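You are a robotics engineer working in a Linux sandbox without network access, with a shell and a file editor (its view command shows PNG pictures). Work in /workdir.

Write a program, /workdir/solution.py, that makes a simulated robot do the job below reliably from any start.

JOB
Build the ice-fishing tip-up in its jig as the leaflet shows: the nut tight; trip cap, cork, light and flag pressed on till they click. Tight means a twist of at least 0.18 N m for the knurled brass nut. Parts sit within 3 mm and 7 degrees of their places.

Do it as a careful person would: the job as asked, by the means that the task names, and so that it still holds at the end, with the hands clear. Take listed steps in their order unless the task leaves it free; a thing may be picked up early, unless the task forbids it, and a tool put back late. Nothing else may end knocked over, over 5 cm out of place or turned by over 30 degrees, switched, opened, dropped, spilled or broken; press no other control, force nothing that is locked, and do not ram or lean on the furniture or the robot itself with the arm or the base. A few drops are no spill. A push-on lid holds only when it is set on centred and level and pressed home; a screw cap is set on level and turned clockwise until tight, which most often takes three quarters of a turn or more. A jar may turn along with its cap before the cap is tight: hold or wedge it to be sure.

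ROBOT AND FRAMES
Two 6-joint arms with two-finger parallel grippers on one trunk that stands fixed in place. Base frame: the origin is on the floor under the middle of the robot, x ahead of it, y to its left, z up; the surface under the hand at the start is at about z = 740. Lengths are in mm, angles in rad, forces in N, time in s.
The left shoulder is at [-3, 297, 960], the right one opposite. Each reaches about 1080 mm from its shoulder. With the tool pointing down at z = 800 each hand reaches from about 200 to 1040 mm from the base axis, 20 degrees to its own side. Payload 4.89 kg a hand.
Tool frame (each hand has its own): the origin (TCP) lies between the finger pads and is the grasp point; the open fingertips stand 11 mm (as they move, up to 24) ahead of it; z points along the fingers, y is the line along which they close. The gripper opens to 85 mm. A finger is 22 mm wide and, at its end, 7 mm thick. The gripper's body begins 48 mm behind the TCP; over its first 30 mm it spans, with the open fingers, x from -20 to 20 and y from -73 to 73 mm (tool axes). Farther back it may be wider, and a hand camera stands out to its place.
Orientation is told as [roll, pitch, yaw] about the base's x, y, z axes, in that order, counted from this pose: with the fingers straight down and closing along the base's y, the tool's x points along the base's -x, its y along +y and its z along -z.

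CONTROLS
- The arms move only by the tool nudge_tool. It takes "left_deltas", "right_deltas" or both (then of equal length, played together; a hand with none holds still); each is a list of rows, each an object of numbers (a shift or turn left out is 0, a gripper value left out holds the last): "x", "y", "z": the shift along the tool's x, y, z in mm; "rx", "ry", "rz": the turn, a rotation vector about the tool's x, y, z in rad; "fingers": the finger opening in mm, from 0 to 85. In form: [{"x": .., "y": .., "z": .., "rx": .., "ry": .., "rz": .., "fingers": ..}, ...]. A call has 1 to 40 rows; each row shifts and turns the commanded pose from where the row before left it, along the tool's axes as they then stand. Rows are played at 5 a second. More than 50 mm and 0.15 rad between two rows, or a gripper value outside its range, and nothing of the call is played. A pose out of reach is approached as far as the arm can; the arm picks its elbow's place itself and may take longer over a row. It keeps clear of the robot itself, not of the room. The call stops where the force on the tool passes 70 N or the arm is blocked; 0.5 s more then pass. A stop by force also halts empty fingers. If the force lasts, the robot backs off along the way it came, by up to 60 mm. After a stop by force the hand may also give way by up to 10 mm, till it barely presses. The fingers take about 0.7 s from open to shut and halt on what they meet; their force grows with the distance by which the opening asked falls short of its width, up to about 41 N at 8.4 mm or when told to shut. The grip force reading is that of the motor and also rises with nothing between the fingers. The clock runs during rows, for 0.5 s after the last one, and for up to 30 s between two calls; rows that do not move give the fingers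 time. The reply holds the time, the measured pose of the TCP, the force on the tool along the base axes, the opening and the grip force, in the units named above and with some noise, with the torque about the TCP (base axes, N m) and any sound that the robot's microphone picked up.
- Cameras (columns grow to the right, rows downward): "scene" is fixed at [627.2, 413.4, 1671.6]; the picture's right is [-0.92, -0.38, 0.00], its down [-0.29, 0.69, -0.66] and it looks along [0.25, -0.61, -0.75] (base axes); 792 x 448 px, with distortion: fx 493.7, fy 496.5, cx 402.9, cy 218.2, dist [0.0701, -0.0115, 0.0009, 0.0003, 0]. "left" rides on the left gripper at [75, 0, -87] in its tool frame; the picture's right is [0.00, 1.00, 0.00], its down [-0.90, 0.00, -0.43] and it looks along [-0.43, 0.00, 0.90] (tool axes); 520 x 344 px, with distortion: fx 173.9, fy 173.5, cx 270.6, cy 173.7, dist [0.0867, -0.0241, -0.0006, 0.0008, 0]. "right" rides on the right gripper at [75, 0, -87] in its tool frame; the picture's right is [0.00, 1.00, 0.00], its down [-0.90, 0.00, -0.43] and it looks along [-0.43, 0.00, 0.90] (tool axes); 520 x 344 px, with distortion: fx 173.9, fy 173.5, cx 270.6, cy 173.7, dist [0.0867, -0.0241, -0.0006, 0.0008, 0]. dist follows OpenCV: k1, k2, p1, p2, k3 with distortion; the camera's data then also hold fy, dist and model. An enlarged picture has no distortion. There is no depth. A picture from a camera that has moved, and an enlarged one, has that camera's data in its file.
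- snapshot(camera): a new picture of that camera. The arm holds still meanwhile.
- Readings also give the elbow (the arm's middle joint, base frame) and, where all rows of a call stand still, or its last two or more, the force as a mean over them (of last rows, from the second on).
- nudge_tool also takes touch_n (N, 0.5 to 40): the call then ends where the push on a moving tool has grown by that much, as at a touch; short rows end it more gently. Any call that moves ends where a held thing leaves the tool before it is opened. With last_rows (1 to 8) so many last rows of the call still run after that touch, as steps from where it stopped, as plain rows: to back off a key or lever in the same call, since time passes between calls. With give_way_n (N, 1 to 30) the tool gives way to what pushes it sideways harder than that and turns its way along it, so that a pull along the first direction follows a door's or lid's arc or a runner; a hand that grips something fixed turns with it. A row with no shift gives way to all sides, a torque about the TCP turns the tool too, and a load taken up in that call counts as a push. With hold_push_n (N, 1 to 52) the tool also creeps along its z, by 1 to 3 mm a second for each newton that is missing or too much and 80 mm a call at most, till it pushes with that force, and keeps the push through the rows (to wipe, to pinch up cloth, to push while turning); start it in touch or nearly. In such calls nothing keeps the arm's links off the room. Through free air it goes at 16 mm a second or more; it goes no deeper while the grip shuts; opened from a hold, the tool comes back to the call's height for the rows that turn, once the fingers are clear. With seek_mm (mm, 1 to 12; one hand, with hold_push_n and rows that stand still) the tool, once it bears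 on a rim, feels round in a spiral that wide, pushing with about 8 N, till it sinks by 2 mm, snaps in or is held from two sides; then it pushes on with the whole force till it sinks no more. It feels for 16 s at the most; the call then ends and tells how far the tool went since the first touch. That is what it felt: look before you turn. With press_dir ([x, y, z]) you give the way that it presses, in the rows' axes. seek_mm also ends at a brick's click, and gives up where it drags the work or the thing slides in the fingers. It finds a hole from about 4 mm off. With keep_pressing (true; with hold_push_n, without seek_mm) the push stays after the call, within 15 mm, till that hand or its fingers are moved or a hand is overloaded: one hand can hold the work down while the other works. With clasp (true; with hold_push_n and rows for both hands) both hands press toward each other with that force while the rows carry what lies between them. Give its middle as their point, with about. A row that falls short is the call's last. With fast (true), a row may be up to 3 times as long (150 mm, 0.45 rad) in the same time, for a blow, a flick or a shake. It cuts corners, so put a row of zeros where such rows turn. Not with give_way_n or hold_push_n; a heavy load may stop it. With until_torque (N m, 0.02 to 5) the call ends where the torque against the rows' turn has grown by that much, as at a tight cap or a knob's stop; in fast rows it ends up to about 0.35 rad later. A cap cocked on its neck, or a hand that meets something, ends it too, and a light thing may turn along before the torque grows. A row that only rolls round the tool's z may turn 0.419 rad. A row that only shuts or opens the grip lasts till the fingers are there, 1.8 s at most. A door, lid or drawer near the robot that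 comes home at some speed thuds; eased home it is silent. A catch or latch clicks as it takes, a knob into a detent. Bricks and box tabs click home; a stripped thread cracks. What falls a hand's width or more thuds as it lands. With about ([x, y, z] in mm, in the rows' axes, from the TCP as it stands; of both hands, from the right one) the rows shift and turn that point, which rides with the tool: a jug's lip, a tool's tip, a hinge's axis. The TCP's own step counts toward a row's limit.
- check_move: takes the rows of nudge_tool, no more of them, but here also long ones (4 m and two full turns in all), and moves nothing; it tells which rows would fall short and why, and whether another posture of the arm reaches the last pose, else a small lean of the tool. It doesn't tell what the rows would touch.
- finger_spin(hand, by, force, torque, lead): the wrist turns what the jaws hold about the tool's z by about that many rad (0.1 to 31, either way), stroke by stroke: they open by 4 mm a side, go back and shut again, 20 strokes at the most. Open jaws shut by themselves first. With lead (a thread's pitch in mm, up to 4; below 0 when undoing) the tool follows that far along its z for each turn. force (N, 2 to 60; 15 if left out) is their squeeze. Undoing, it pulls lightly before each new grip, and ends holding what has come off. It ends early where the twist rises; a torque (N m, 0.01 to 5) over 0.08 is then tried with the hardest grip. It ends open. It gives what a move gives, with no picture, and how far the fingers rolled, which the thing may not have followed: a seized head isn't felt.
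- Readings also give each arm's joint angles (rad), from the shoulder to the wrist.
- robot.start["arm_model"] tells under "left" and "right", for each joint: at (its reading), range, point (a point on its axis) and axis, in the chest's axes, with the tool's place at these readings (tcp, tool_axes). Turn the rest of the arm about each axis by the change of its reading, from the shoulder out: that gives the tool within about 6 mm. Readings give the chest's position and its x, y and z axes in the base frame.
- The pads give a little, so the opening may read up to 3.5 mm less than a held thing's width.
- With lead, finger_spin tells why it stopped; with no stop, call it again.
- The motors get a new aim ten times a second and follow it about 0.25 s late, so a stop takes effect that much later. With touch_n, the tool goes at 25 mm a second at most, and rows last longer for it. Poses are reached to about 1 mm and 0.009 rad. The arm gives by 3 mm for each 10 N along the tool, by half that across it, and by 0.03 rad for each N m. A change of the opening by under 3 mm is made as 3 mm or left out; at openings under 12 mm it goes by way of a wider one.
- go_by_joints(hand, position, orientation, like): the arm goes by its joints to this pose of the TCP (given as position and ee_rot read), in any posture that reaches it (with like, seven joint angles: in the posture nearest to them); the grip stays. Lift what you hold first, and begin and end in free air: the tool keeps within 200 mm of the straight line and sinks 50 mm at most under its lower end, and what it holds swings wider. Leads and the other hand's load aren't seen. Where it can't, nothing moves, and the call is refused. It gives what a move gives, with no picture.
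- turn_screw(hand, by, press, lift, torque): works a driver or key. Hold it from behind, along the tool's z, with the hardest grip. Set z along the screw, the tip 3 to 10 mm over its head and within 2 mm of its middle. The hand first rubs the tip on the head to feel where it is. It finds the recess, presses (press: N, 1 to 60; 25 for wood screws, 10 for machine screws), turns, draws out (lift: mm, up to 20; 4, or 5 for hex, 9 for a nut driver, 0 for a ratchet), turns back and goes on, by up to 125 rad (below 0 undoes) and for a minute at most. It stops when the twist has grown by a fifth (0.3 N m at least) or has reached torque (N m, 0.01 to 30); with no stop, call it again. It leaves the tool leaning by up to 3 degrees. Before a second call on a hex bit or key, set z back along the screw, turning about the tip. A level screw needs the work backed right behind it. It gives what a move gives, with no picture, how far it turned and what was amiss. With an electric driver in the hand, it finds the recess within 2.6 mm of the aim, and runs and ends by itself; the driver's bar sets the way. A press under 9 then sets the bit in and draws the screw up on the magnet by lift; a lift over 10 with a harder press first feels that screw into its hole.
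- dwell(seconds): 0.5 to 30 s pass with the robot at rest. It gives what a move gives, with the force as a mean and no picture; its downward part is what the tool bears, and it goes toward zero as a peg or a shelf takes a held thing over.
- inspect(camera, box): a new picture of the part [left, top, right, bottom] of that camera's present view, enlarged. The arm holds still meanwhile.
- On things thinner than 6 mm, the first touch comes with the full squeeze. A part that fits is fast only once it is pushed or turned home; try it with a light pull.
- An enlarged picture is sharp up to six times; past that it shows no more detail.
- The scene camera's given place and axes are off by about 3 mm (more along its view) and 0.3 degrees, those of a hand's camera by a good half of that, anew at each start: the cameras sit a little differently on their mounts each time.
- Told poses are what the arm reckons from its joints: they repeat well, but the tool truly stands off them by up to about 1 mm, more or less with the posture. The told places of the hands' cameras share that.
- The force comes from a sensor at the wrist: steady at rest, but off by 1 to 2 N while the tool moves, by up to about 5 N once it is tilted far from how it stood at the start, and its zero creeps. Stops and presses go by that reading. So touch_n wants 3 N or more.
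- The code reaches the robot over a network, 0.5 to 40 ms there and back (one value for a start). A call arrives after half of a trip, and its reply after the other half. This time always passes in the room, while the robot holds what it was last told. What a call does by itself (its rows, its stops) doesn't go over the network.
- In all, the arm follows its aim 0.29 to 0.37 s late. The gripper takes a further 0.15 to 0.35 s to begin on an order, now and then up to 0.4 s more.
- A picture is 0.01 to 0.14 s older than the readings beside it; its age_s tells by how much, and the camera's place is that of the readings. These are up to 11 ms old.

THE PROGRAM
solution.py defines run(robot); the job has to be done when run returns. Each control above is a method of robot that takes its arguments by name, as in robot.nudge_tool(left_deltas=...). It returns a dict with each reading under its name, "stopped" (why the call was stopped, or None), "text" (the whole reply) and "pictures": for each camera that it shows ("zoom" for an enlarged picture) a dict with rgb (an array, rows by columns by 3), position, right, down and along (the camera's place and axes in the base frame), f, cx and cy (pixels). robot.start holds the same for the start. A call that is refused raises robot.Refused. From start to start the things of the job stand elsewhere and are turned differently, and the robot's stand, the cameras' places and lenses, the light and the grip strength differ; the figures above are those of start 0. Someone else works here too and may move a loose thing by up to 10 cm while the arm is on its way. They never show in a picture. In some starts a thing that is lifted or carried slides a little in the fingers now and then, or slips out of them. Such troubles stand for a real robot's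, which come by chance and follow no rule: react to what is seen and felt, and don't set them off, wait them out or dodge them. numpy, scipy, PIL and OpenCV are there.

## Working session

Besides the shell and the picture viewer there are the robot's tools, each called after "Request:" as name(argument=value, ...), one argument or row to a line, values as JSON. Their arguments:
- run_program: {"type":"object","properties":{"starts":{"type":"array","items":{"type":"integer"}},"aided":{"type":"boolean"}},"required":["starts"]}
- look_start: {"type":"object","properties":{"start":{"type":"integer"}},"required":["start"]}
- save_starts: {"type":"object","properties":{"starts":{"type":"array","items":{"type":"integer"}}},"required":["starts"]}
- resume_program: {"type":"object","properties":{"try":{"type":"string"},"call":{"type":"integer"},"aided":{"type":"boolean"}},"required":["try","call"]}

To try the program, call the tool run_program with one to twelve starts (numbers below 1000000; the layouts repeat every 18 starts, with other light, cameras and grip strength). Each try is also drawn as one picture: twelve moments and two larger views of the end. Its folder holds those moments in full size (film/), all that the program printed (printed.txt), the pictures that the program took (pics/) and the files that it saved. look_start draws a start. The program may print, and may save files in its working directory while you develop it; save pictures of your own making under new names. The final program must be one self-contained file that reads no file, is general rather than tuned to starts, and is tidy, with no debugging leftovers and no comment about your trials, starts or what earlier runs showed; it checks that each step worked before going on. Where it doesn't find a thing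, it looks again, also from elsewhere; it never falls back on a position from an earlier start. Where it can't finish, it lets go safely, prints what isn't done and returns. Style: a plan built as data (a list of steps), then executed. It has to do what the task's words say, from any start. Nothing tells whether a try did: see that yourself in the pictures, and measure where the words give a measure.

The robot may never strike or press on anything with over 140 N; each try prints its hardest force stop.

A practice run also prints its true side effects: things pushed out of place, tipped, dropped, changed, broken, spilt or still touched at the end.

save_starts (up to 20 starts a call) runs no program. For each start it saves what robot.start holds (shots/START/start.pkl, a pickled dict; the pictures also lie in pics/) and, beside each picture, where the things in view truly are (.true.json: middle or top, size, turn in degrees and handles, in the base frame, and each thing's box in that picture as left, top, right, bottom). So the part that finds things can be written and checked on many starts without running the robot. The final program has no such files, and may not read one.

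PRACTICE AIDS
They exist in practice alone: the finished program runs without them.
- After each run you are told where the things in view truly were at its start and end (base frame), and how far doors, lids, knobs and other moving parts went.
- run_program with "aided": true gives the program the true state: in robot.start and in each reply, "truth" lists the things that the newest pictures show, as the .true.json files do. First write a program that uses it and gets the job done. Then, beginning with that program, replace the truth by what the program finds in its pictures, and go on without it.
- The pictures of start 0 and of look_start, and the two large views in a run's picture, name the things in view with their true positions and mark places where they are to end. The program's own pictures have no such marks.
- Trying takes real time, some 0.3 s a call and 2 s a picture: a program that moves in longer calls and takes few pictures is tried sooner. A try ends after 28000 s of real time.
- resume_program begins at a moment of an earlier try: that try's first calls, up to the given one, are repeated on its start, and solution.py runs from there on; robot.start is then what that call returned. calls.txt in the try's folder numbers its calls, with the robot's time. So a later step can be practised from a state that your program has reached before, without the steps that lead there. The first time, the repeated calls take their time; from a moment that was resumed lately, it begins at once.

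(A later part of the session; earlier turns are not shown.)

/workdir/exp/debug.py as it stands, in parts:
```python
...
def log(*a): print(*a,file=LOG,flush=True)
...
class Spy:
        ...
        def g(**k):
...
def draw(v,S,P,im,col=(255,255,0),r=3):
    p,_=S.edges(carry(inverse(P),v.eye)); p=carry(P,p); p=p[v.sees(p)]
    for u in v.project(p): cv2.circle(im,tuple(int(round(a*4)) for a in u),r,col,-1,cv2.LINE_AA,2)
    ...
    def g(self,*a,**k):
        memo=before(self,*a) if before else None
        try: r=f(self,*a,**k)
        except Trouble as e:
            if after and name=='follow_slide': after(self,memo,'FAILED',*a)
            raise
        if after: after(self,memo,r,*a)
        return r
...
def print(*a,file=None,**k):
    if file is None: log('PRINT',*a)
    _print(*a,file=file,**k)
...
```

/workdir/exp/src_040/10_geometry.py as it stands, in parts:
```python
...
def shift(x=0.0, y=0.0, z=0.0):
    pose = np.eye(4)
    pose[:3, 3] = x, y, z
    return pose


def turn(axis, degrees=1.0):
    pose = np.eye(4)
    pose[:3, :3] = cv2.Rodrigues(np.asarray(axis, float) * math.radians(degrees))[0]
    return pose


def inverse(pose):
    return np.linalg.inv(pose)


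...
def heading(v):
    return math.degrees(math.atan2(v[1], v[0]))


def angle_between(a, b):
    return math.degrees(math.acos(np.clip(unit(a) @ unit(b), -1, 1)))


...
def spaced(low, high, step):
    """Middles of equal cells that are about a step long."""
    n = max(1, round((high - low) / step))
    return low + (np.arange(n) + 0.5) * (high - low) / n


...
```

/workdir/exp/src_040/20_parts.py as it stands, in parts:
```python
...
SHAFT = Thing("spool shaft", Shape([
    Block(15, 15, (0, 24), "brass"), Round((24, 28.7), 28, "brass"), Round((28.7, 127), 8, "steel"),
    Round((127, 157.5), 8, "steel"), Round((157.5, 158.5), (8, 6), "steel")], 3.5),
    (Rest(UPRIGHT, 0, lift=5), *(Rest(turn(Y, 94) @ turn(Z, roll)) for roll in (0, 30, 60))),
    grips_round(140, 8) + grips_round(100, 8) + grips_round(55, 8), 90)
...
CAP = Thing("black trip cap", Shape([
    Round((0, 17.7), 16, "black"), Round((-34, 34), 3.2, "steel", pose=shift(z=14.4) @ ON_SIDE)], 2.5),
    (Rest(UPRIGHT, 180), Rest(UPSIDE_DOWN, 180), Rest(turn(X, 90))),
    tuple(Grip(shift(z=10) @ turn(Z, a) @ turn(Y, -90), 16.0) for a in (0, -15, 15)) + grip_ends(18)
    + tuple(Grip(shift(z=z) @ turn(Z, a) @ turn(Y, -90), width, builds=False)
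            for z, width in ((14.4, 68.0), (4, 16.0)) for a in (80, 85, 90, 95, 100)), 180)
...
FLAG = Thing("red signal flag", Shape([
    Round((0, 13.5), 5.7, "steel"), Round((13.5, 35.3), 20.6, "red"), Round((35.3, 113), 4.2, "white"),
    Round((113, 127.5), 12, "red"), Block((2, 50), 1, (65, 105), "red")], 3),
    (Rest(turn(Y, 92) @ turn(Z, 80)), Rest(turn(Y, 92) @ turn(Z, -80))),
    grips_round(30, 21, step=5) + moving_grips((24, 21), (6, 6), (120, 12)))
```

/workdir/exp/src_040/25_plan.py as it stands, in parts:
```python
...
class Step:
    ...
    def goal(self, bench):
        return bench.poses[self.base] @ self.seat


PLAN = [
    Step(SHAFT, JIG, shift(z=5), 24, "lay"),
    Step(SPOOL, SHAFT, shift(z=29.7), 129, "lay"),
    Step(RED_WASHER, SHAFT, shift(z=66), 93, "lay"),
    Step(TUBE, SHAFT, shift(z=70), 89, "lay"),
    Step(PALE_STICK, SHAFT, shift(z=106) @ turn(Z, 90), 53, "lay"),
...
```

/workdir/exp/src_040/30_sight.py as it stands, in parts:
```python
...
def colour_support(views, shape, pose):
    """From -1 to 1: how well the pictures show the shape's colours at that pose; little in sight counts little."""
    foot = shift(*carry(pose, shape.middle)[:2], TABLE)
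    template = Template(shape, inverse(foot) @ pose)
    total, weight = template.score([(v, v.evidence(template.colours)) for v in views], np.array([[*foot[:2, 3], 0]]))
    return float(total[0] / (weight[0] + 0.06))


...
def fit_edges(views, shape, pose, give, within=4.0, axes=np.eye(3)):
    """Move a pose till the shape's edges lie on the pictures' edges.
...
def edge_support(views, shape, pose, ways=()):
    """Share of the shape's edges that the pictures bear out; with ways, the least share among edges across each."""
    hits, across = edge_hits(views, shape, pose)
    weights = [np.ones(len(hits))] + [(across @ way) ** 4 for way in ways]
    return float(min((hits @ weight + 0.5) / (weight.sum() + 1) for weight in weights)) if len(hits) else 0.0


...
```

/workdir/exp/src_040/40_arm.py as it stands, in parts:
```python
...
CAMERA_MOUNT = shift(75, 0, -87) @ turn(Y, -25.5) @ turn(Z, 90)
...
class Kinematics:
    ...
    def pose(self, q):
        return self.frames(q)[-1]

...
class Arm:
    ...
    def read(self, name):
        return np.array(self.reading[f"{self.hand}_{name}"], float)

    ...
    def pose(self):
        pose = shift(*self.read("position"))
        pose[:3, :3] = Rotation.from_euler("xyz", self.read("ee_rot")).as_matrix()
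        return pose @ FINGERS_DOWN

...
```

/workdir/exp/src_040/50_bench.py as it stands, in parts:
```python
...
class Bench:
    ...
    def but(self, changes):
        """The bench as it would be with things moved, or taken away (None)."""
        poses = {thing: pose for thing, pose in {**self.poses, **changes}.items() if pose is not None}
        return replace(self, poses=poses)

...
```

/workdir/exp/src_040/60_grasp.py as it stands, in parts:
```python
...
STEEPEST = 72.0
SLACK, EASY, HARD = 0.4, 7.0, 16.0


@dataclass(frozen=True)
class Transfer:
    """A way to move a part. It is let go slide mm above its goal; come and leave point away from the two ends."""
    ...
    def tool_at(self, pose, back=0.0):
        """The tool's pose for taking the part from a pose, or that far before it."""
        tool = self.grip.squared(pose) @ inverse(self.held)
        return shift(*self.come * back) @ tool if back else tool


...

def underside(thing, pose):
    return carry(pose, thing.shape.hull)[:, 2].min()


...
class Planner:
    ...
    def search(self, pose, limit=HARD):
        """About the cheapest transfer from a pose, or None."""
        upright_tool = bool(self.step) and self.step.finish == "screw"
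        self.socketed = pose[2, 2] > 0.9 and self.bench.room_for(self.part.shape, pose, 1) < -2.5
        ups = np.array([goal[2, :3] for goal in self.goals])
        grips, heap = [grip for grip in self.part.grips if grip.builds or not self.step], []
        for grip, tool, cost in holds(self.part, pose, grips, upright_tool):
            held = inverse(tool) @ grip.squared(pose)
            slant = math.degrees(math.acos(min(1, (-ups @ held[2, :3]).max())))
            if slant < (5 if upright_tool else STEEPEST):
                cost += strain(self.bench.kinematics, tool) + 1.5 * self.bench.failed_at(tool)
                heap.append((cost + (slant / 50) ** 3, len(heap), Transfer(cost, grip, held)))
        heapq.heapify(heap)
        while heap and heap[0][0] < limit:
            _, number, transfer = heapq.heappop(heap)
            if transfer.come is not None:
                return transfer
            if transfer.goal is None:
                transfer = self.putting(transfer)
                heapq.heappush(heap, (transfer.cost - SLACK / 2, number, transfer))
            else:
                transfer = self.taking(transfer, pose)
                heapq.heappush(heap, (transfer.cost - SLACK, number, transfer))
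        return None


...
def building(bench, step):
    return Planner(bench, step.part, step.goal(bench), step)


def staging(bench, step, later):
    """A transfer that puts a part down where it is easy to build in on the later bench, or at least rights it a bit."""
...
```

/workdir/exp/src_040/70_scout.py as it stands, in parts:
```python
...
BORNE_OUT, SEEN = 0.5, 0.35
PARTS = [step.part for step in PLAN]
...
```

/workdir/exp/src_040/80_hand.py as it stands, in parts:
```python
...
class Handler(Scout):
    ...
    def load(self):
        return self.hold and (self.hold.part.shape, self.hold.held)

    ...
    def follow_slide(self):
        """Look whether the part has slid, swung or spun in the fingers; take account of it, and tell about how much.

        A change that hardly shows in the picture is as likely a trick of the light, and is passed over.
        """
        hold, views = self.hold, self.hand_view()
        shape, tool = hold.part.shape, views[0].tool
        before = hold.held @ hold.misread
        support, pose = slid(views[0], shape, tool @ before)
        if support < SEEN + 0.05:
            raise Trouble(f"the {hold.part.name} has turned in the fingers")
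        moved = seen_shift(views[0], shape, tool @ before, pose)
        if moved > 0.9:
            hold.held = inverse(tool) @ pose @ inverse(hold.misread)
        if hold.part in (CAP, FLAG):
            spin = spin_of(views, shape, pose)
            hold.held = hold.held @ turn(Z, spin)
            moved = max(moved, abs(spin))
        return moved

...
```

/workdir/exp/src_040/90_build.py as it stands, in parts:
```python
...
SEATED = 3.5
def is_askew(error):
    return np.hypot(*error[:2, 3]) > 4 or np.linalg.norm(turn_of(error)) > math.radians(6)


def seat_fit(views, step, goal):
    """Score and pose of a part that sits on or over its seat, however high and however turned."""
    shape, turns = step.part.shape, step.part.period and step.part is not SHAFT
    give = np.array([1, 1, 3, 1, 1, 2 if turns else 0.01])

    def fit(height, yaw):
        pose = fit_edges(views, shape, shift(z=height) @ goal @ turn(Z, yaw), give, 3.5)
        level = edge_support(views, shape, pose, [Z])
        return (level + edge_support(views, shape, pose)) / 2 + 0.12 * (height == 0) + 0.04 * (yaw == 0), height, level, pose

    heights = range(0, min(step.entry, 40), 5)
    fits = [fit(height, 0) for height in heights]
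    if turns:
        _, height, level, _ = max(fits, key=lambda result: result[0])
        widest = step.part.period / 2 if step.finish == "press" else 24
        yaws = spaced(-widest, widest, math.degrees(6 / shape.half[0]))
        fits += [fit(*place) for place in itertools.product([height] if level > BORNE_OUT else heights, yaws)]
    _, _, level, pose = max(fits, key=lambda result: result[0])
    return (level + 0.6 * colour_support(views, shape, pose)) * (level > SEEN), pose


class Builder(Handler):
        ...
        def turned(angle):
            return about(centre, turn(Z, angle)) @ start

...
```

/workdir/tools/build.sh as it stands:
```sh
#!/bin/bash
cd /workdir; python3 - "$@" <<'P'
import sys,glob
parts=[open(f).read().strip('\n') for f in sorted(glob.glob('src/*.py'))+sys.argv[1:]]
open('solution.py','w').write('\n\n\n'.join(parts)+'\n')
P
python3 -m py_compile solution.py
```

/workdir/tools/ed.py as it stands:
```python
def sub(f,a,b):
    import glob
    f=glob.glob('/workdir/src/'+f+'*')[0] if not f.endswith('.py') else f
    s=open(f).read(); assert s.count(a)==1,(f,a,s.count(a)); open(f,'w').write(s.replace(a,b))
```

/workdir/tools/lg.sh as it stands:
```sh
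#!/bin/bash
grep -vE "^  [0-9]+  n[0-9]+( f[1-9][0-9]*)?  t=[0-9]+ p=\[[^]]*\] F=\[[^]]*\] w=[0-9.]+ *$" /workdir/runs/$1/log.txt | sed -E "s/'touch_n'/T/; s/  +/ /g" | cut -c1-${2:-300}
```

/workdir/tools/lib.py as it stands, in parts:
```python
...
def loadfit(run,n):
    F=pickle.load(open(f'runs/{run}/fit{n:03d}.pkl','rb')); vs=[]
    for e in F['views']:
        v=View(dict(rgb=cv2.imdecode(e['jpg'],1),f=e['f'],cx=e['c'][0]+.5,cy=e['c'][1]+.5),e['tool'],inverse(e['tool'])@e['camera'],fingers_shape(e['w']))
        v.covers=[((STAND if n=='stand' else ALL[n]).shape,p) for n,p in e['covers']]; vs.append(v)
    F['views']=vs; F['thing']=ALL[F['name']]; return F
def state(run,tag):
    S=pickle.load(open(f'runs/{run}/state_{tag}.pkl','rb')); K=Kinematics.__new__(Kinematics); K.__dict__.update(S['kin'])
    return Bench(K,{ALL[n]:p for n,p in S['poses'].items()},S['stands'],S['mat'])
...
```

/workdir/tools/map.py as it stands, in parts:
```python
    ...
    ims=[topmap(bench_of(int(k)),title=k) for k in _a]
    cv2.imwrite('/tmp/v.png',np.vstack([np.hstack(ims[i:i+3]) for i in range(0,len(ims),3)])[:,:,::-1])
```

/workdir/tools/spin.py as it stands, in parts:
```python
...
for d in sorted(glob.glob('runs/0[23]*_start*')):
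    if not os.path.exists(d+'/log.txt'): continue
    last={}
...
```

```bash
cd /workdir && cat > /tmp/e.py <<'P'
exec(open('tools/ed.py').read())
sub('60','''                heap.append((cost + (slant / 50) ** 3, len(heap), Transfer(cost, grip, held)))
''','''                cost += HIDDEN_CLOTH * bool(self.step and self.part is FLAG and held[:3, 2] @ CAMERA_MOUNT[:3, 3] * 0 + held[0, 2] < 0)
                heap.append((cost + (slant / 50) ** 3, len(heap), Transfer(cost, grip, held)))
''')
sub('60','''SLACK, EASY, HARD = 0.4, 7.0, 16.0
''','''SLACK, EASY, HARD = 0.4, 7.0, 16.0
HIDDEN_CLOTH = 4.0
''')
P
python3 /tmp/e.py && cat > /tmp/g.py <<'P'
import sys; sys.path.insert(0,'tools'); from lib import *
from multiprocessing import Pool
def work(d):
    global HIDDEN_CLOTH
    try: B=state(d[5:],'build11')
    except Exception as e: return d+' -'
    out=d
    for pen in (0,4):
        HIDDEN_CLOTH=pen; t0=time.time(); st=PLAN[11]; pose=B.poses[FLAG]
        tr=building(B,st).search(pose)
        if tr is None: out+=' | none'
        else:
            u=tr.goal@inverse(tr.held); t=tr.tool_at(pose)
            out+=f" | cost {tr.cost:.1f} {'seen' if tr.held[0,2]>0 else 'HID '} tilt {angle_between(t[:3,2],-Z):.0f}/{angle_between(u[:3,2],-Z):.0f} from y{-u[1,2]:+.1f}"
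        if pen and (tr is None or tr.cost>EASY):
            s=staging(B,st,B)
            if s is None: out+=' stage none'
            else:
                B2=B.but({FLAG:s.goal}); t2=building(B2,st).search(s.goal); out+=f" stage {s.cost:.1f} then {t2 and round(t2.cost,1)} {t2 and t2.held[0,2]>0}"
        out+=f' {time.time()-t0:.0f}s'
    return out+f' side {pose[2,1]:+.0f}'
with Pool(6) as p:
    for r in p.imap(work,sorted(glob.glob('runs/041_*')+glob.glob('runs/036_*')+glob.glob('runs/033_*'))): print(r,flush=True)
P
OMP_NUM_THREADS=1 python3 /tmp/g.py
```

```text
runs/033_start1 | cost 2.8 seen tilt 38/54 from y-0.8 0s | cost 2.8 seen tilt 38/54 from y-0.8 0s side +1
runs/033_start10 | none 0s | none stage 0.7 then 2.4 True 4s side +1
runs/033_start11 | none 3s | none stage 0.8 then 2.5 True 8s side +1
runs/033_start13 | cost 2.5 seen tilt 45/47 from y-0.7 0s | cost 2.5 seen tilt 45/47 from y-0.7 0s side +1
runs/033_start14 -
runs/033_start16 | cost 2.4 seen tilt 45/46 from y-0.7 0s | cost 2.4 seen tilt 45/46 from y-0.7 0s side +1
runs/033_start2 | cost 2.7 seen tilt 45/48 from y-0.7 0s | cost 2.7 seen tilt 45/48 from y-0.7 0s side +1
runs/033_start5 -
runs/033_start7 | none 0s | none stage 0.7 then 2.4 True 6s side +1
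runs/033_start8 -
runs/036_start0 | cost 3.8 seen tilt 38/56 from y-0.8 1s | cost 3.8 seen tilt 38/56 from y-0.8 1s side +1
runs/036_start12 -
runs/036_start14 | cost 2.4 seen tilt 45/47 from y-0.7 0s | cost 2.4 seen tilt 45/47 from y-0.7 0s side +1
runs/036_start15 -
runs/036_start17 | cost 3.2 seen tilt 38/53 from y-0.8 0s | cost 3.2 seen tilt 38/53 from y-0.8 0s side +1
runs/036_start3 | cost 5.0 seen tilt 38/55 from y-0.8 1s | cost 5.0 seen tilt 38/55 from y-0.8 1s side +1
runs/036_start4 | cost 6.8 HID  tilt 38/54 from y-0.8 0s | cost 6.8 HID  tilt 38/54 from y-0.8 0s side +1
runs/036_start6 | cost 3.0 seen tilt 38/55 from y-0.8 1s | cost 3.0 seen tilt 38/55 from y-0.8 0s side +1
runs/036_start7 | none 0s | none stage 0.7 then 2.5 True 5s side +1
runs/036_start9 | cost 4.0 seen tilt 38/54 from y-0.8 1s | cost 4.0 seen tilt 38/54 from y-0.8 1s side +1
runs/041_start414 | cost 3.7 seen tilt 38/54 from y-0.8 1s | cost 3.7 seen tilt 38/54 from y-0.8 1s side +1
runs/041_start418 | cost 7.3 HID  tilt 38/55 from y-0.8 0s | cost 7.3 HID  tilt 38/55 from y-0.8 stage 0.8 then 2.4 True 4s side +1
runs/041_start420 | cost 3.0 seen tilt 38/55 from y-0.8 0s | cost 3.0 seen tilt 38/55 from y-0.8 0s side +1
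runs/041_start421 | none 0s | none stage 0.8 then 2.5 True 5s side +1
runs/041_start422 | none 0s | none stage 0.8 then 2.4 True 4s side +1
runs/041_start423 | cost 4.1 seen tilt 38/53 from y-0.8 0s | cost 4.1 seen tilt 38/53 from y-0.8 0s side +1
runs/041_start424 | none 0s | none stage 0.7 then 2.5 True 4s side +1
runs/041_start425 | none 3s | none stage 0.9 then 2.5 True 3s side +1
runs/041_start438 | cost 2.9 seen tilt 38/54 from y-0.8 0s | cost 2.9 seen tilt 38/54 from y-0.8 0s side +1
runs/041_start439 | none 0s | none stage 0.8 then 2.5 True 3s side +1
runs/041_start440 | none 0s | none stage 0.8 then 2.4 True 3s side +1
runs/041_start441 | cost 4.1 seen tilt 38/55 from y-0.8 1s | cost 4.1 seen tilt 38/55 from y-0.8 1s side +1
```

```bash
cd /workdir && cat > /tmp/e.py <<'P'
exec(open('tools/ed.py').read())
sub('60','''                cost += HIDDEN_CLOTH * bool(self.step and self.part is FLAG and held[:3, 2] @ CAMERA_MOUNT[:3, 3] * 0 + held[0, 2] < 0)
''','''                cost += 5 if self.step and hides_cloth(self.part, held) else 0
''')
sub('60','''HIDDEN_CLOTH = 4.0
''','')
sub('60','''def underside(thing, pose):''','''def hides_cloth(part, held):
    """Whether the fingers stand between the camera and the flag's cloth, which shows how the flag is turned."""
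    return part is FLAG and held[0, 2] < 0


def underside(thing, pose):''')
sub('80','''        if hold.part in (CAP, FLAG):
''','''        if hold.part in (CAP, FLAG) and not hides_cloth(hold.part, hold.held):
''')
P
python3 /tmp/e.py; cat > /tmp/h.py <<'P'
import sys; sys.path.insert(0,'tools'); from lib import *
F=loadfit('041_start414',68); vs=F['views']; g=F['pose']
for yaw in (0,-4,-8,180):
    p=fit_edges(vs,FLAG.shape,g@turn(Z,yaw),np.array([1,1,3,1,1,2]),3.5); print(yaw,heading(p[:3,0]),p[:3,3],edge_support(vs,FLAG.shape,p),edge_support(vs,FLAG.shape,p,[Z]),colour_support(vs,FLAG.shape,p))
    if yaw==-4: q=p
cv2.imwrite('/tmp/v.png',np.hstack([cv2.resize(draw(v,FLAG.shape,q),(700,465)) for v in vs])[:,:,::-1])
P
python3 /tmp/h.py
```

```text
0 175.3207259536792 [ 785.03 -234.64  855.69] 0.8715887859600759 0.39360427431213907 0.17740420401450255
-4 175.2425688710233 [ 784.99 -234.68  855.98] 0.8723735888886391 0.3742981821672466 0.17922513006397187
-8 175.20935010205375 [ 785.02 -234.63  855.97] 0.8772020137534952 0.3761432807921496 0.17817832933752611
180 0.34018168756463485 [ 785.07 -234.56  854.2 ] 0.7146573478736798 0.6069230713183665 -0.203941955460797
```

View /tmp/v.png

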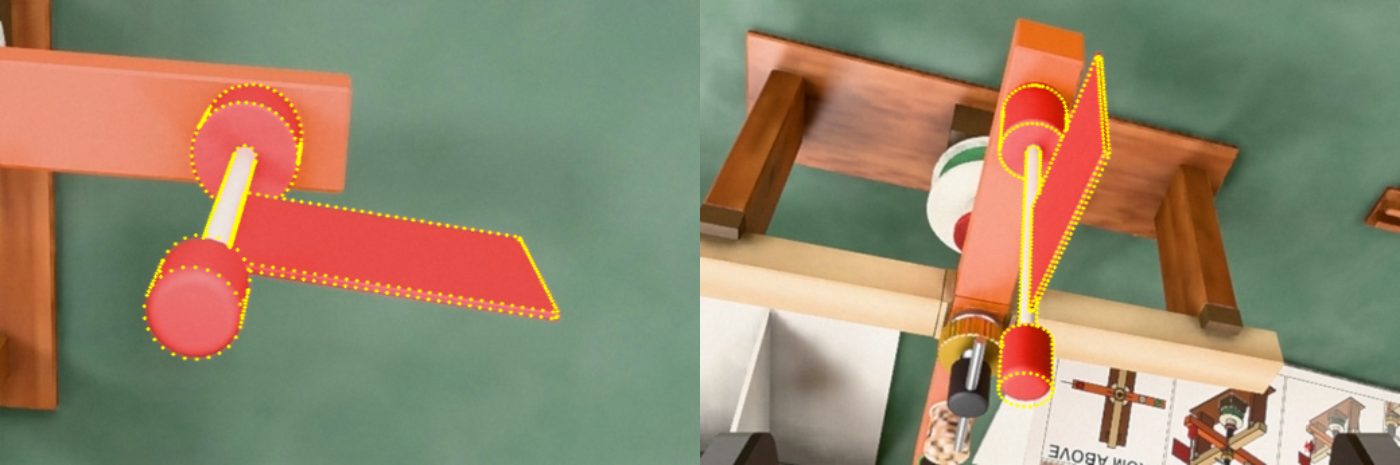

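```bash
cd /workdir && cat > /tmp/s.py <<'P'
import sys; sys.path.insert(0,'tools'); from lib import *
import re, itertools
from multiprocessing import Pool
def fits_of(views, step, goal):
    shape, turns = step.part.shape, step.part.period and step.part is not SHAFT
    give = np.array([1, 1, 3, 1, 1, 2 if turns else 0.01])
    def fit(height, yaw):
        pose = fit_edges(views, shape, shift(z=height) @ goal @ turn(Z, yaw), give, 3.5)
        level = edge_support(views, shape, pose, [Z])
        return (level + edge_support(views, shape, pose)) / 2 + 0.12 * (height == 0) + 0.04 * (yaw == 0), height, level, pose
    heights = range(0, min(step.entry, 40), 5)
    fits = [fit(height, 0) for height in heights]
    if turns:
        _, height, level, _ = max(fits, key=lambda result: result[0])
        widest = step.part.period / 2 if step.finish == "press" else 24
        yaws = spaced(-widest, widest, math.degrees(6 / shape.half[0]))
        fits += [fit(*place) for place in itertools.product([height] if level > BORNE_OUT else heights, yaws)]
    return fits
def work(a):
    d,n,line=a; F=loadfit(d,n); st=PLAN[PARTS.index(F['thing'])]; vs=F['views']; g=F['pose']
    fits=fits_of(vs,st,g); out=[]
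    top=sorted(fits,key=lambda r:-r[0])[:12]; col=[colour_support(vs,st.part.shape,r[3]) for r in top]
    for w in (0,0.2):
        i=max(range(len(top)),key=lambda i:top[i][0]+w*col[i]); _,h,level,pose=top[i]; e=inverse(g)@pose
        sc=(level+0.6*col[i])*(level>SEEN); out.append((sc>=st.proof+0.15*(e[2,3]>SEATED),e[2,3]<SEATED,bool(is_askew(e)),round(sc,2),round(e[2,3],1),round(heading(e[:3,0]))))
    return d,n,st.part.name,out,line[-60:]
jobs=[]
for d in sorted(glob.glob('runs/03[36]_*')+glob.glob('runs/041_*')):
    for l in open(d+'/log.txt'):
        if (m:=re.match(r'FIT (\d+) seat (flag|cap|stick)',l)) and os.path.exists(f'{d}/fit{int(m[1]):03d}.pkl'): jobs.append((d[5:],int(m[1]),l.strip()))
print(len(jobs))
with Pool(6) as p:
    for r in p.imap(work,jobs):
        if r[3][0][:3]!=r[3][1][:3]: print(r,flush=True)
P
OMP_NUM_THREADS=1 timeout 560 python3 /tmp/s.py
```

```text
121
('041_start414', 68, 'red signal flag', [(np.True_, np.True_, True, 0.53, np.float64(-1.9), -173), (np.True_, np.True_, False, 0.5, np.float64(-0.6), -5)], 'err [39.8 -1.9 -1.9] yaw -2.7/176.0 askew True fastened True')
```

```bash
cd /workdir && sed -i 's/seat (flag|cap|stick)/seat (shaft|spool|washer|tube|nut|cork|light)/' /tmp/s.py && OMP_NUM_THREADS=1 timeout 560 python3 /tmp/s.py
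```

```text
249
```

```bash
cd /workdir && cat > /tmp/e.py <<'P'
exec(open('tools/ed.py').read())
sub('90','''    heights = range(0, min(step.entry, 40), 5)
''','''    def with_colour(merit, _, level, pose):
        colour = colour_support(views, shape, pose)
        return merit + 0.2 * colour, (level + 0.6 * colour) * (level > SEEN), pose

    heights = range(0, min(step.entry, 40), 5)
''')
sub('90','''    _, _, level, pose = max(fits, key=lambda result: result[0])
    return (level + 0.6 * colour_support(views, shape, pose)) * (level > SEEN), pose
''','''    likeliest = heapq.nlargest(12, fits, key=lambda result: result[0])
    return max(itertools.starmap(with_colour, likeliest), key=lambda result: result[0])[1:]
''')
P
python3 /tmp/e.py; cat > /tmp/f.py <<'P'
import sys; sys.path.insert(0,'tools'); from lib import *
cases=pickle.load(open('/tmp/cases.pkl','rb'))
for c in cases:
    if c[2]=='cap' and c[0][:3] in ('036','041'): print(c[0],c[1],'true',c[3],'seen',c[4],'shift',c[5])
P
python3 /tmp/f.py; for r in 041_start414; do bash tools/lg.sh $r 200 | sed -n '/STEP 8/,/STEP 9/p'; done
```

```text
036_start0 74 true -178.0 seen 1.1 shift 1.1
036_start12 87 true -1.0 seen -0.2 shift 0.7
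036_start14 68 true 180.0 seen -0.7 shift 0.1
036_start17 52 true -2.0 seen -0.9 shift 1.8
036_start3 58 true -180.0 seen -1.0 shift 0.2
036_start4 73 true -174.0 seen 5.9 shift 1.9
036_start6 90 true 179.0 seen -0.5 shift 1.9
036_start7 61 true 45.0 seen 44.9 shift 0.2
036_start9 60 true 5.0 seen 3.6 shift 0.3
041_start414 47 true -177.0 seen 1.9 shift 3.0
041_start418 49 true 0.0 seen -0.1 shift 0.1
041_start420 55 true 180.0 seen -1.2 shift 0.3
041_start421 50 true 45.0 seen 45.2 shift 0.2
041_start422 50 true -179.0 seen -0.1 shift 0.3
041_start423 44 true 1.0 seen 0.1 shift 0.1
041_start424 46 true -1.0 seen 0.2 shift 1.5
041_start425 51 true -2.0 seen -1.4 shift 1.5
041_start438 53 true -180.0 seen -0.4 shift 3.0
041_start439 55 true 45.0 seen 43.1 shift 0.2
041_start440 49 true 0.0 seen -0.6 shift 0.4
041_start441 44 true 0.0 seen -0.6 shift 0.1
STEP 8 black trip cap call 307
> locate black trip cap [1083s]
FIT 44 confirm cap moved [ 1. -1.5 -3.2] [0. 0. 0.1] edge 0.68/0.67 at [ 956. -676.5 740.1] err [-0. 0.5 -0.1] n1 score 0.68 up [ 0. -0. 1.]
> take black trip cap cost 1.2 w16 tilt 15/15 slide 0.0 goal [ 889.5 -233.7 894.2] [1088s]
FIT 45 hover cap moved [-0.1 -0. -0.2] [ 0.1 0.1 -0.1] edge 0.77/0.31 at [ 955.9 -676.5 739.9] err [-0.1 0.5 -0.2] 
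 315 n11 {T: 7.0} t=882 p=[955.5, -674.4, 766.3] F=[0.4, 0.0, 0.5] w=32.0 
 320 n1 f0 t=887 p=[954.2, -674.8, 766.5] F=[0.5, -0.3, 0.2] w=16.0 
FIT 46 learn cap moved [ 0.4 -0.2 0.2] [ 0. -0.1 0. ] edge 0.77/0.71 at [ 955.1 -676.6 739.6] err [ 0.1 0.4 -0.5] misread [-0.2 -0.2 0.9] None
> enter [1098s]
FIT 47 slide cap moved [ 0. -0. -0.] [ 0.8 -0. 2.9] edge 0.74/0.73 at [ 889.4 -233.8 914.9] err [ 0.4 1.2 -1.3] shift 3.0
 326 n14 {T: 5.0} t=901 p=[887.6, -234.3, 922.8] F=[0.7, -1.0, 0.6] w=15.7 
 lower [1.5] from [-0.4 -0.1 14.5] lean [0.1 0.1 0.2] height 1.7
 327 n22 {T: 14.0} t=903 p=[888.0, -234.5, 921.3] F=[0.1, -1.2, 1.9] w=15.7 heard: snap stopped in row 10: TOUCH
 lower [-20.3 14. ] from [-0. -0.2 1.7] lean [0.1 0.1 0.2] height 0.2
 329 n5 {T: 10.0} t=908 p=[887.7, -234.4, 981.8] F=[0.8, -0.5, 0.0] w=25.9 
FIT 48 seat cap moved [-0.2 -0.4 0.1] [-0.1 -0.1 2.1] edge 0.88/0.83 at [ 889.4 -234. 894.3] err [-0.6 1. -0.8] yaw 1.9/-177.0 askew False fastened True
STEP 9 hook cork call 334
```

```bash
cd /workdir && bash tools/build.sh exp/debug.py
```

```text
(no output)
```

Request:
run_program(
  starts=[426,427,428,429,430,431,432,433,434,435,436,437],
  aided=true,
)

```text
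start 426: the program ran to its end; ended at 1103 s after 442 calls; force stops 0; side effects: none; picture: runs/042_start426/film.png
truly, at the start (base frame, mm): spool shaft middle [910.0, -460.0, 824.0], turned -90.0 degrees; line spool middle [858.0, -679.0, 758.0], turned -139.0 degrees; red drag washer middle [870.0, 10.0, 756.0], turned -90.0 degrees; black guide tube middle [694.0, -262.0, 758.0], turned 168.0 degrees; pale cross stick middle [654.0, 31.0, 750.0], turned -101.0 degrees; orange flag stick middle [759.0, -158.0, 750.0], turned -95.0 degrees; steel top washer middle [870.0, 65.0, 756.0], turned -90.0 degrees; knurled brass nut middle [710.0, -460.0, 747.0], turned 125.0 degrees; black trip cap middle [968.0, -371.0, 749.0], turned -58.0 degrees; red signal flag middle [959.0, -592.0, 746.0], turned 167.0 degrees; green strike light middle [879.0, -322.0, 754.0], turned -5.0 degrees; hook cork middle [874.0, -596.0, 749.0], turned -165.0 degrees
truly, at the end (base frame, mm): spool shaft middle [890.0, -235.0, 825.0], turned -93.0 degrees; line spool middle [890.0, -235.0, 793.0], turned 97.0 degrees; red drag washer middle [890.0, -235.0, 813.0], turned -93.0 degrees; black guide tube middle [890.0, -235.0, 833.0], turned 166.0 degrees; pale cross stick middle [891.0, -235.0, 861.0], turned 90.0 degrees; orange flag stick middle [891.0, -235.0, 861.0], turned 180.0 degrees; steel top washer middle [891.0, -235.0, 873.0], turned -164.0 degrees; knurled brass nut middle [890.0, -235.0, 882.0], turned 59.0 degrees; black trip cap middle [890.0, -235.0, 904.0], turned -1.0 degrees; red signal flag middle [766.0, -235.0, 921.0], turned -179.0 degrees; green strike light middle [996.0, -235.0, 881.0], turned -156.0 degrees; hook cork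 middle [953.0, -235.0, 875.0], turned 175.0 degrees
The tip-up is built.

start 427: the program ran to its end; ended at 1019 s after 412 calls; force stops 0; side effects: none; picture: runs/042_start427/film.png
truly, at the start (base frame, mm): spool shaft middle [910.0, -460.0, 824.0], turned -90.0 degrees; line spool middle [750.0, -497.0, 758.0], turned 88.0 degrees; red drag washer middle [870.0, 10.0, 756.0], turned -90.0 degrees; black guide tube middle [751.0, -343.0, 758.0], turned 116.0 degrees; pale cross stick middle [712.0, 28.0, 750.0], turned -88.0 degrees; orange flag stick middle [798.0, 70.0, 750.0], turned 105.0 degrees; steel top washer middle [870.0, 65.0, 756.0], turned -90.0 degrees; knurled brass nut middle [836.0, -561.0, 747.0], turned 122.0 degrees; black trip cap middle [826.0, -670.0, 749.0], turned 141.0 degrees; red signal flag middle [810.0, -333.0, 749.0], turned -92.0 degrees; green strike light middle [959.0, -506.0, 749.0], turned -64.0 degrees; hook cork middle [822.0, -615.0, 749.0], turned -54.0 degrees
truly, at the end (base frame, mm): spool shaft middle [891.0, -235.0, 825.0], turned -90.0 degrees; line spool middle [891.0, -235.0, 793.0], turned -124.0 degrees; red drag washer middle [890.0, -235.0, 813.0], turned -91.0 degrees; black guide tube middle [890.0, -235.0, 833.0], turned 115.0 degrees; pale cross stick middle [890.0, -235.0, 861.0], turned 90.0 degrees; orange flag stick middle [891.0, -235.0, 861.0], turned -180.0 degrees; steel top washer middle [891.0, -235.0, 873.0], turned -180.0 degrees; knurled brass nut middle [891.0, -235.0, 882.0], turned 169.0 degrees; black trip cap middle [891.0, -235.0, 904.0], turned -178.0 degrees; red signal flag middle [766.0, -236.0, 922.0], turned -180.0 degrees; green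 strike light middle [996.0, -235.0, 881.0], turned 179.0 degrees; hook cork middle [953.0, -235.0, 875.0], turned 26.0 degrees
The tip-up is built.

start 428: the program ran to its end; ended at 1292 s after 468 calls; force stops 0; side effects: none; picture: runs/042_start428/film.png
truly, at the start (base frame, mm): spool shaft middle [910.0, -560.0, 824.0], turned -90.0 degrees; line spool middle [811.0, -600.0, 758.0], turned -5.0 degrees; red drag washer middle [870.0, -90.0, 756.0], turned -90.0 degrees; black guide tube middle [650.0, -544.0, 758.0], turned -85.0 degrees; pale cross stick middle [719.0, -113.0, 750.0], turned -120.0 degrees; orange flag stick middle [1030.0, -189.0, 750.0], turned 88.0 degrees; steel top washer middle [870.0, -35.0, 756.0], turned -90.0 degrees; knurled brass nut middle [967.0, -666.0, 747.0], turned -168.0 degrees; black trip cap middle [674.0, -614.0, 749.0], turned -162.0 degrees; red signal flag middle [827.0, -438.0, 748.0], turned 9.0 degrees; green strike light middle [950.0, -557.0, 749.0], turned 57.0 degrees; hook cork middle [843.0, -493.0, 749.0], turned -107.0 degrees
truly, at the end (base frame, mm): spool shaft middle [890.0, -335.0, 825.0], turned -92.0 degrees; line spool middle [890.0, -336.0, 793.0], turned -67.0 degrees; red drag washer middle [890.0, -336.0, 813.0], turned 175.0 degrees; black guide tube middle [889.0, -336.0, 833.0], turned -57.0 degrees; pale cross stick middle [889.0, -335.0, 861.0], turned 90.0 degrees; orange flag stick middle [889.0, -336.0, 861.0], turned 180.0 degrees; steel top washer middle [889.0, -336.0, 873.0], turned 164.0 degrees; knurled brass nut middle [889.0, -335.0, 882.0], turned 150.0 degrees; black trip cap middle [889.0, -335.0, 904.0], turned -179.0 degrees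; red signal flag middle [764.0, -335.0, 920.0], turned -178.0 degrees; green strike light middle [994.0, -336.0, 882.0], turned 175.0 degrees; hook cork middle [951.0, -336.0, 875.0], turned -170.0 degrees
The red signal flag is fast, but seems to stand askew.
The tip-up is built.

start 429: the program ran to its end; ended at 1186 s after 474 calls; force stops 0; side effects: none; picture: runs/042_start429/film.png
truly, at the start (base frame, mm): spool shaft middle [910.0, -460.0, 824.0], turned -90.0 degrees; line spool middle [976.0, -315.0, 758.0], turned 3.0 degrees; red drag washer middle [870.0, 10.0, 756.0], turned -90.0 degrees; black guide tube middle [826.0, -471.0, 758.0], turned 157.0 degrees; pale cross stick middle [734.0, -221.0, 750.0], turned -84.0 degrees; orange flag stick middle [798.0, 50.0, 750.0], turned 89.0 degrees; steel top washer middle [870.0, 65.0, 756.0], turned -90.0 degrees; knurled brass nut middle [1001.0, -597.0, 747.0], turned 61.0 degrees; black trip cap middle [656.0, -151.0, 749.0], turned 21.0 degrees; red signal flag middle [978.0, -624.0, 746.0], turned -9.0 degrees; green strike light middle [951.0, -509.0, 749.0], turned 39.0 degrees; hook cork middle [839.0, -531.0, 749.0], turned -165.0 degrees
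truly, at the end (base frame, mm): spool shaft middle [890.0, -235.0, 825.0], turned -92.0 degrees; line spool middle [890.0, -235.0, 793.0], turned 76.0 degrees; red drag washer middle [890.0, -235.0, 813.0], turned -155.0 degrees; black guide tube middle [891.0, -235.0, 833.0], turned -176.0 degrees; pale cross stick middle [890.0, -235.0, 861.0], turned -90.0 degrees; orange flag stick middle [890.0, -235.0, 861.0], turned -180.0 degrees; steel top washer middle [890.0, -235.0, 873.0], turned -172.0 degrees; knurled brass nut middle [890.0, -235.0, 882.0], turned 49.0 degrees; black trip cap middle [890.0, -235.0, 904.0], turned 0.0 degrees; red signal flag middle [765.0, -236.0, 921.0], turned -178.0 degrees; green strike light middle [995.0, -234.0, 881.0], turned 178.0 degrees; hook cork middle [952.0, -235.0, 875.0], turned -159.0 degrees
Setback: the black trip cap has moved.
The tip-up is built.

start 430: the program ran to its end; ended at 1124 s after 440 calls; force stops 0; side effects: none; picture: runs/042_start430/film.png
truly, at the start (base frame, mm): spool shaft middle [910.0, -510.0, 824.0], turned -90.0 degrees; line spool middle [836.0, -740.0, 758.0], turned -91.0 degrees; red drag washer middle [870.0, -40.0, 756.0], turned -90.0 degrees; black guide tube middle [811.0, -507.0, 758.0], turned -57.0 degrees; pale cross stick middle [683.0, -171.0, 750.0], turned 108.0 degrees; orange flag stick middle [800.0, -250.0, 750.0], turned 104.0 degrees; steel top washer middle [870.0, 17.0, 756.0], turned -86.0 degrees; knurled brass nut middle [673.0, -359.0, 747.0], turned -95.0 degrees; black trip cap middle [670.0, -506.0, 749.0], turned 76.0 degrees; red signal flag middle [823.0, -400.0, 748.0], turned 78.0 degrees; green strike light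 middle [807.0, -449.0, 749.0], turned -7.0 degrees; hook cork middle [852.0, -574.0, 749.0], turned -66.0 degrees
truly, at the end (base frame, mm): spool shaft middle [890.0, -285.0, 825.0], turned -93.0 degrees; line spool middle [890.0, -286.0, 793.0], turned 145.0 degrees; red drag washer middle [889.0, -285.0, 813.0], turned -92.0 degrees; black guide tube middle [889.0, -285.0, 833.0], turned -30.0 degrees; pale cross stick middle [890.0, -285.0, 861.0], turned 90.0 degrees; orange flag stick middle [890.0, -285.0, 861.0], turned 180.0 degrees; steel top washer middle [890.0, -285.0, 873.0], turned -156.0 degrees; knurled brass nut middle [890.0, -285.0, 882.0], turned -149.0 degrees; black trip cap middle [890.0, -285.0, 904.0], turned 180.0 degrees; red signal flag middle [765.0, -285.0, 921.0], turned -178.0 degrees; green strike light middle [995.0, -285.0, 882.0], turned 176.0 degrees; hook cork middle [952.0, -285.0, 875.0], turned -94.0 degrees
The tip-up is built.

start 431: the program ran to its end; ended at 1083 s after 443 calls; force stops 0; side effects: none; picture: runs/042_start431/film.png
truly, at the start (base frame, mm): spool shaft middle [910.0, -510.0, 824.0], turned -90.0 degrees; line spool middle [960.0, -757.0, 758.0], turned 70.0 degrees; red drag washer middle [870.0, -40.0, 756.0], turned -90.0 degrees; black guide tube middle [808.0, -693.0, 758.0], turned -148.0 degrees; pale cross stick middle [751.0, -155.0, 750.0], turned 107.0 degrees; orange flag stick middle [649.0, -145.0, 750.0], turned 97.0 degrees; steel top washer middle [870.0, 11.0, 756.0], turned -93.0 degrees; knurled brass nut middle [972.0, -573.0, 747.0], turned 73.0 degrees; black trip cap middle [827.0, -506.0, 749.0], turned -102.0 degrees; red signal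 flag middle [723.0, -618.0, 746.0], turned 33.0 degrees; green strike light middle [799.0, -593.0, 749.0], turned -19.0 degrees; hook cork middle [800.0, -306.0, 749.0], turned 40.0 degrees
truly, at the end (base frame, mm): spool shaft middle [890.0, -285.0, 825.0], turned -93.0 degrees; line spool middle [891.0, -285.0, 793.0], turned 97.0 degrees; red drag washer middle [890.0, -285.0, 813.0], turned 169.0 degrees; black guide tube middle [890.0, -285.0, 833.0], turned -124.0 degrees; pale cross stick middle [891.0, -285.0, 861.0], turned -90.0 degrees; orange flag stick middle [891.0, -285.0, 861.0], turned -180.0 degrees; steel top washer middle [890.0, -285.0, 873.0], turned 157.0 degrees; knurled brass nut middle [890.0, -285.0, 882.0], turned 26.0 degrees; black trip cap middle [890.0, -285.0, 904.0], turned 1.0 degrees; red signal flag middle [766.0, -286.0, 921.0], turned -180.0 degrees; green strike light middle [996.0, -285.0, 881.0], turned 177.0 degrees; hook cork middle [953.0, -285.0, 875.0], turned 137.0 degrees
The tip-up is built.

start 432: the program ran to its end; ended at 1129 s after 428 calls; force stops 0; side effects: none; picture: runs/042_start432/film.png
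truly, at the start (base frame, mm): spool shaft middle [910.0, -460.0, 824.0], turned -90.0 degrees; line spool middle [983.0, -267.0, 758.0], turned -64.0 degrees; red drag washer middle [870.0, 10.0, 756.0], turned -90.0 degrees; black guide tube middle [778.0, -403.0, 758.0], turned -75.0 degrees; pale cross stick middle [664.0, -103.0, 750.0], turned 100.0 degrees; orange flag stick middle [798.0, -26.0, 750.0], turned 76.0 degrees; steel top washer middle [870.0, 65.0, 756.0], turned -90.0 degrees; knurled brass nut middle [976.0, -386.0, 747.0], turned -80.0 degrees; black trip cap middle [956.0, -677.0, 749.0], turned 109.0 degrees; red signal flag middle [886.0, -724.0, 746.0], turned -23.0 degrees; green strike light middle [672.0, -324.0, 749.0], turned -155.0 degrees; hook cork middle [755.0, -338.0, 749.0], turned 11.0 degrees
truly, at the end (base frame, mm): spool shaft middle [890.0, -235.0, 825.0], turned -93.0 degrees; line spool middle [891.0, -235.0, 793.0], turned -126.0 degrees; red drag washer middle [890.0, -235.0, 813.0], turned -125.0 degrees; black guide tube middle [890.0, -235.0, 833.0], turned -48.0 degrees; pale cross stick middle [890.0, -235.0, 861.0], turned -90.0 degrees; orange flag stick middle [890.0, -235.0, 861.0], turned 180.0 degrees; steel top washer middle [890.0, -235.0, 873.0], turned 179.0 degrees; knurled brass nut middle [890.0, -235.0, 882.0], turned -151.0 degrees; black trip cap middle [890.0, -235.0, 904.0], turned -176.0 degrees; red signal flag middle [765.0, -236.0, 921.0], turned -177.0 degrees; green strike light middle [995.0, -236.0, 881.0], turned 179.0 degrees; hook cork middle [952.0, -236.0, 875.0], turned -90.0 degrees
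The tip-up is built.

start 433: the program ran to its end; ended at 1057 s after 430 calls; force stops 0; side effects: none; picture: runs/042_start433/film.png
truly, at the start (base frame, mm): spool shaft middle [910.0, -460.0, 824.0], turned -90.0 degrees; line spool middle [975.0, -147.0, 758.0], turned -72.0 degrees; red drag washer middle [870.0, 10.0, 756.0], turned -90.0 degrees; black guide tube middle [833.0, -438.0, 758.0], turned -7.0 degrees; pale cross stick middle [700.0, 35.0, 750.0], turned 70.0 degrees; orange flag stick middle [782.0, 69.0, 750.0], turned 90.0 degrees; steel top washer middle [870.0, 65.0, 756.0], turned -90.0 degrees; knurled brass nut middle [742.0, -513.0, 747.0], turned 40.0 degrees; black trip cap middle [650.0, -625.0, 749.0], turned 95.0 degrees; red signal flag middle [704.0, -613.0, 750.0], turned -78.0 degrees; green strike light middle [866.0, -306.0, 754.0], turned -5.0 degrees; hook cork middle [977.0, -369.0, 749.0], turned 153.0 degrees
truly, at the end (base frame, mm): spool shaft middle [890.0, -235.0, 825.0], turned -93.0 degrees; line spool middle [890.0, -235.0, 793.0], turned -135.0 degrees; red drag washer middle [890.0, -235.0, 813.0], turned -86.0 degrees; black guide tube middle [890.0, -235.0, 833.0], turned -11.0 degrees; pale cross stick middle [890.0, -235.0, 861.0], turned -90.0 degrees; orange flag stick middle [890.0, -235.0, 861.0], turned 180.0 degrees; steel top washer middle [890.0, -235.0, 873.0], turned -166.0 degrees; knurled brass nut middle [889.0, -235.0, 882.0], turned -33.0 degrees; black trip cap middle [889.0, -235.0, 904.0], turned -2.0 degrees; red signal flag middle [765.0, -235.0, 920.0], turned -179.0 degrees; green strike light middle [995.0, -235.0, 882.0], turned 171.0 degrees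; hook cork middle [952.0, -235.0, 875.0], turned -163.0 degrees
The tip-up is built.

start 434: the program ran to its end; ended at 1157 s after 442 calls; force stops 0; side effects: none; picture: runs/042_start434/film.png
truly, at the start (base frame, mm): spool shaft middle [910.0, -460.0, 824.0], turned -90.0 degrees; line spool middle [667.0, -564.0, 758.0], turned 9.0 degrees; red drag washer middle [870.0, 10.0, 756.0], turned -90.0 degrees; black guide tube middle [783.0, -583.0, 758.0], turned 165.0 degrees; pale cross stick middle [961.0, -50.0, 750.0], turned -84.0 degrees; orange flag stick middle [772.0, 4.0, 750.0], turned 89.0 degrees; steel top washer middle [870.0, 65.0, 756.0], turned -90.0 degrees; knurled brass nut middle [772.0, -318.0, 747.0], turned -90.0 degrees; black trip cap middle [950.0, -400.0, 749.0], turned 161.0 degrees; red signal flag middle [774.0, -419.0, 746.0], turned -116.0 degrees; green strike light middle [745.0, -544.0, 749.0], turned -179.0 degrees; hook cork middle [958.0, -283.0, 749.0], turned 24.0 degrees
truly, at the end (base frame, mm): spool shaft middle [890.0, -235.0, 825.0], turned -93.0 degrees; line spool middle [889.0, -235.0, 793.0], turned -83.0 degrees; red drag washer middle [890.0, -235.0, 813.0], turned -149.0 degrees; black guide tube middle [890.0, -235.0, 833.0], turned -168.0 degrees; pale cross stick middle [890.0, -235.0, 861.0], turned 90.0 degrees; orange flag stick middle [890.0, -235.0, 861.0], turned 180.0 degrees; steel top washer middle [890.0, -235.0, 873.0], turned 180.0 degrees; knurled brass nut middle [890.0, -235.0, 882.0], turned -159.0 degrees; black trip cap middle [890.0, -235.0, 904.0], turned -180.0 degrees; red signal flag middle [766.0, -235.0, 921.0], turned -179.0 degrees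; green strike light middle [996.0, -235.0, 881.0], turned -155.0 degrees; hook cork middle [952.0, -235.0, 875.0], turned -118.0 degrees
Setback: the spool shaft has slipped out.
The tip-up is built.

start 435: the program ran to its end; ended at 1015 s after 394 calls; force stops 0; side effects: none; picture: runs/042_start435/film.png
truly, at the start (base frame, mm): spool shaft middle [910.0, -460.0, 824.0], turned -90.0 degrees; line spool middle [706.0, -604.0, 758.0], turned 113.0 degrees; red drag washer middle [870.0, 10.0, 756.0], turned -90.0 degrees; black guide tube middle [728.0, -181.0, 758.0], turned -142.0 degrees; pale cross stick middle [683.0, 133.0, 750.0], turned 66.0 degrees; orange flag stick middle [783.0, 23.0, 750.0], turned -93.0 degrees; steel top washer middle [869.0, 56.0, 756.0], turned -90.0 degrees; knurled brass nut middle [845.0, -442.0, 747.0], turned -146.0 degrees; black trip cap middle [795.0, -246.0, 749.0], turned -175.0 degrees; red signal flag middle [980.0, -663.0, 746.0], turned -21.0 degrees; green strike light middle [866.0, -626.0, 749.0], turned 66.0 degrees; hook cork middle [643.0, -307.0, 749.0], turned 168.0 degrees
truly, at the end (base frame, mm): spool shaft middle [890.0, -235.0, 825.0], turned -92.0 degrees; line spool middle [890.0, -235.0, 793.0], turned -97.0 degrees; red drag washer middle [889.0, -235.0, 813.0], turned 177.0 degrees; black guide tube middle [890.0, -235.0, 833.0], turned -114.0 degrees; pale cross stick middle [890.0, -235.0, 861.0], turned 90.0 degrees; orange flag stick middle [890.0, -235.0, 861.0], turned -180.0 degrees; steel top washer middle [890.0, -235.0, 873.0], turned 165.0 degrees; knurled brass nut middle [890.0, -235.0, 882.0], turned -162.0 degrees; black trip cap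 middle [890.0, -235.0, 904.0], turned -179.0 degrees; red signal flag middle [765.0, -235.0, 921.0], turned -179.0 degrees; green strike light middle [995.0, -235.0, 881.0], turned 155.0 degrees; hook cork middle [952.0, -235.0, 875.0], turned 169.0 degrees
The tip-up is built.

start 436: the program ran to its end; ended at 1326 s after 504 calls; force stops 0; side effects: none; picture: runs/042_start436/film.png
truly, at the start (base frame, mm): spool shaft middle [910.0, -510.0, 824.0], turned -90.0 degrees; line spool middle [779.0, -445.0, 758.0], turned -78.0 degrees; red drag washer middle [870.0, -40.0, 756.0], turned -90.0 degrees; black guide tube middle [808.0, -542.0, 758.0], turned -161.0 degrees; pale cross stick middle [662.0, -73.0, 750.0], turned -100.0 degrees; orange flag stick middle [814.0, -3.0, 750.0], turned -92.0 degrees; steel top washer middle [870.0, 15.0, 756.0], turned -90.0 degrees; knurled brass nut middle [984.0, -400.0, 747.0], turned -24.0 degrees; black trip cap middle [652.0, -591.0, 749.0], turned 53.0 degrees; red signal flag middle [735.0, -612.0, 746.0], turned 67.0 degrees; green strike light middle [790.0, -343.0, 749.0], turned 93.0 degrees; hook cork middle [725.0, -297.0, 749.0], turned 32.0 degrees
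truly, at the end (base frame, mm): spool shaft middle [890.0, -285.0, 825.0], turned -90.0 degrees; line spool middle [890.0, -285.0, 793.0], turned 71.0 degrees; red drag washer middle [890.0, -285.0, 813.0], turned 174.0 degrees; black guide tube middle [890.0, -285.0, 833.0], turned -131.0 degrees; pale cross stick middle [890.0, -285.0, 861.0], turned 90.0 degrees; orange flag stick middle [890.0, -286.0, 861.0], turned -180.0 degrees; steel top washer middle [890.0, -286.0, 873.0], turned -165.0 degrees; knurled brass nut middle [890.0, -285.0, 882.0], turned -41.0 degrees; black trip cap middle [890.0, -285.0, 904.0], turned 0.0 degrees; red signal flag middle [765.0, -286.0, 921.0], turned -178.0 degrees; green strike light middle [995.0, -285.0, 881.0], turned 171.0 degrees; hook cork middle [952.0, -285.0, 875.0], turned -176.0 degrees
Setback: the part has slipped out on the way.
Setback: there is no free way for the arm.
The tip-up is built.

start 437: the program ran to its end; ended at 1083 s after 418 calls; force stops 0; side effects: none; picture: runs/042_start437/film.png
truly, at the start (base frame, mm): spool shaft middle [910.0, -460.0, 824.0], turned -90.0 degrees; line spool middle [780.0, -513.0, 758.0], turned 164.0 degrees; red drag washer middle [870.0, 10.0, 756.0], turned -90.0 degrees; black guide tube middle [849.0, -637.0, 758.0], turned -11.0 degrees; pale cross stick middle [735.0, 94.0, 750.0], turned 107.0 degrees; orange flag stick middle [1009.0, -127.0, 750.0], turned -108.0 degrees; steel top washer middle [870.0, 65.0, 756.0], turned -90.0 degrees; knurled brass nut middle [986.0, -568.0, 747.0], turned -88.0 degrees; black trip cap middle [708.0, -596.0, 749.0], turned -133.0 degrees; red signal flag middle [805.0, -663.0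, 746.0], turned 2.0 degrees; green strike light middle [802.0, -606.0, 749.0], turned 29.0 degrees; hook cork middle [703.0, -377.0, 749.0], turned -140.0 degrees
truly, at the end (base frame, mm): spool shaft middle [890.0, -235.0, 825.0], turned -92.0 degrees; line spool middle [890.0, -235.0, 793.0], turned -77.0 degrees; red drag washer middle [890.0, -235.0, 813.0], turned -155.0 degrees; black guide tube middle [889.0, -235.0, 833.0], turned 16.0 degrees; pale cross stick middle [890.0, -235.0, 861.0], turned 90.0 degrees; orange flag stick middle [890.0, -235.0, 861.0], turned -180.0 degrees; steel top washer middle [890.0, -235.0, 873.0], turned -154.0 degrees; knurled brass nut middle [889.0, -235.0, 882.0], turned -118.0 degrees; black trip cap middle [889.0, -235.0, 904.0], turned 180.0 degrees; red signal flag middle [765.0, -236.0, 920.0], turned -180.0 degrees; green strike light middle [995.0, -235.0, 882.0], turned 151.0 degrees; hook cork middle [952.0, -235.0, 875.0], turned 170.0 degrees
The tip-up is built.
```

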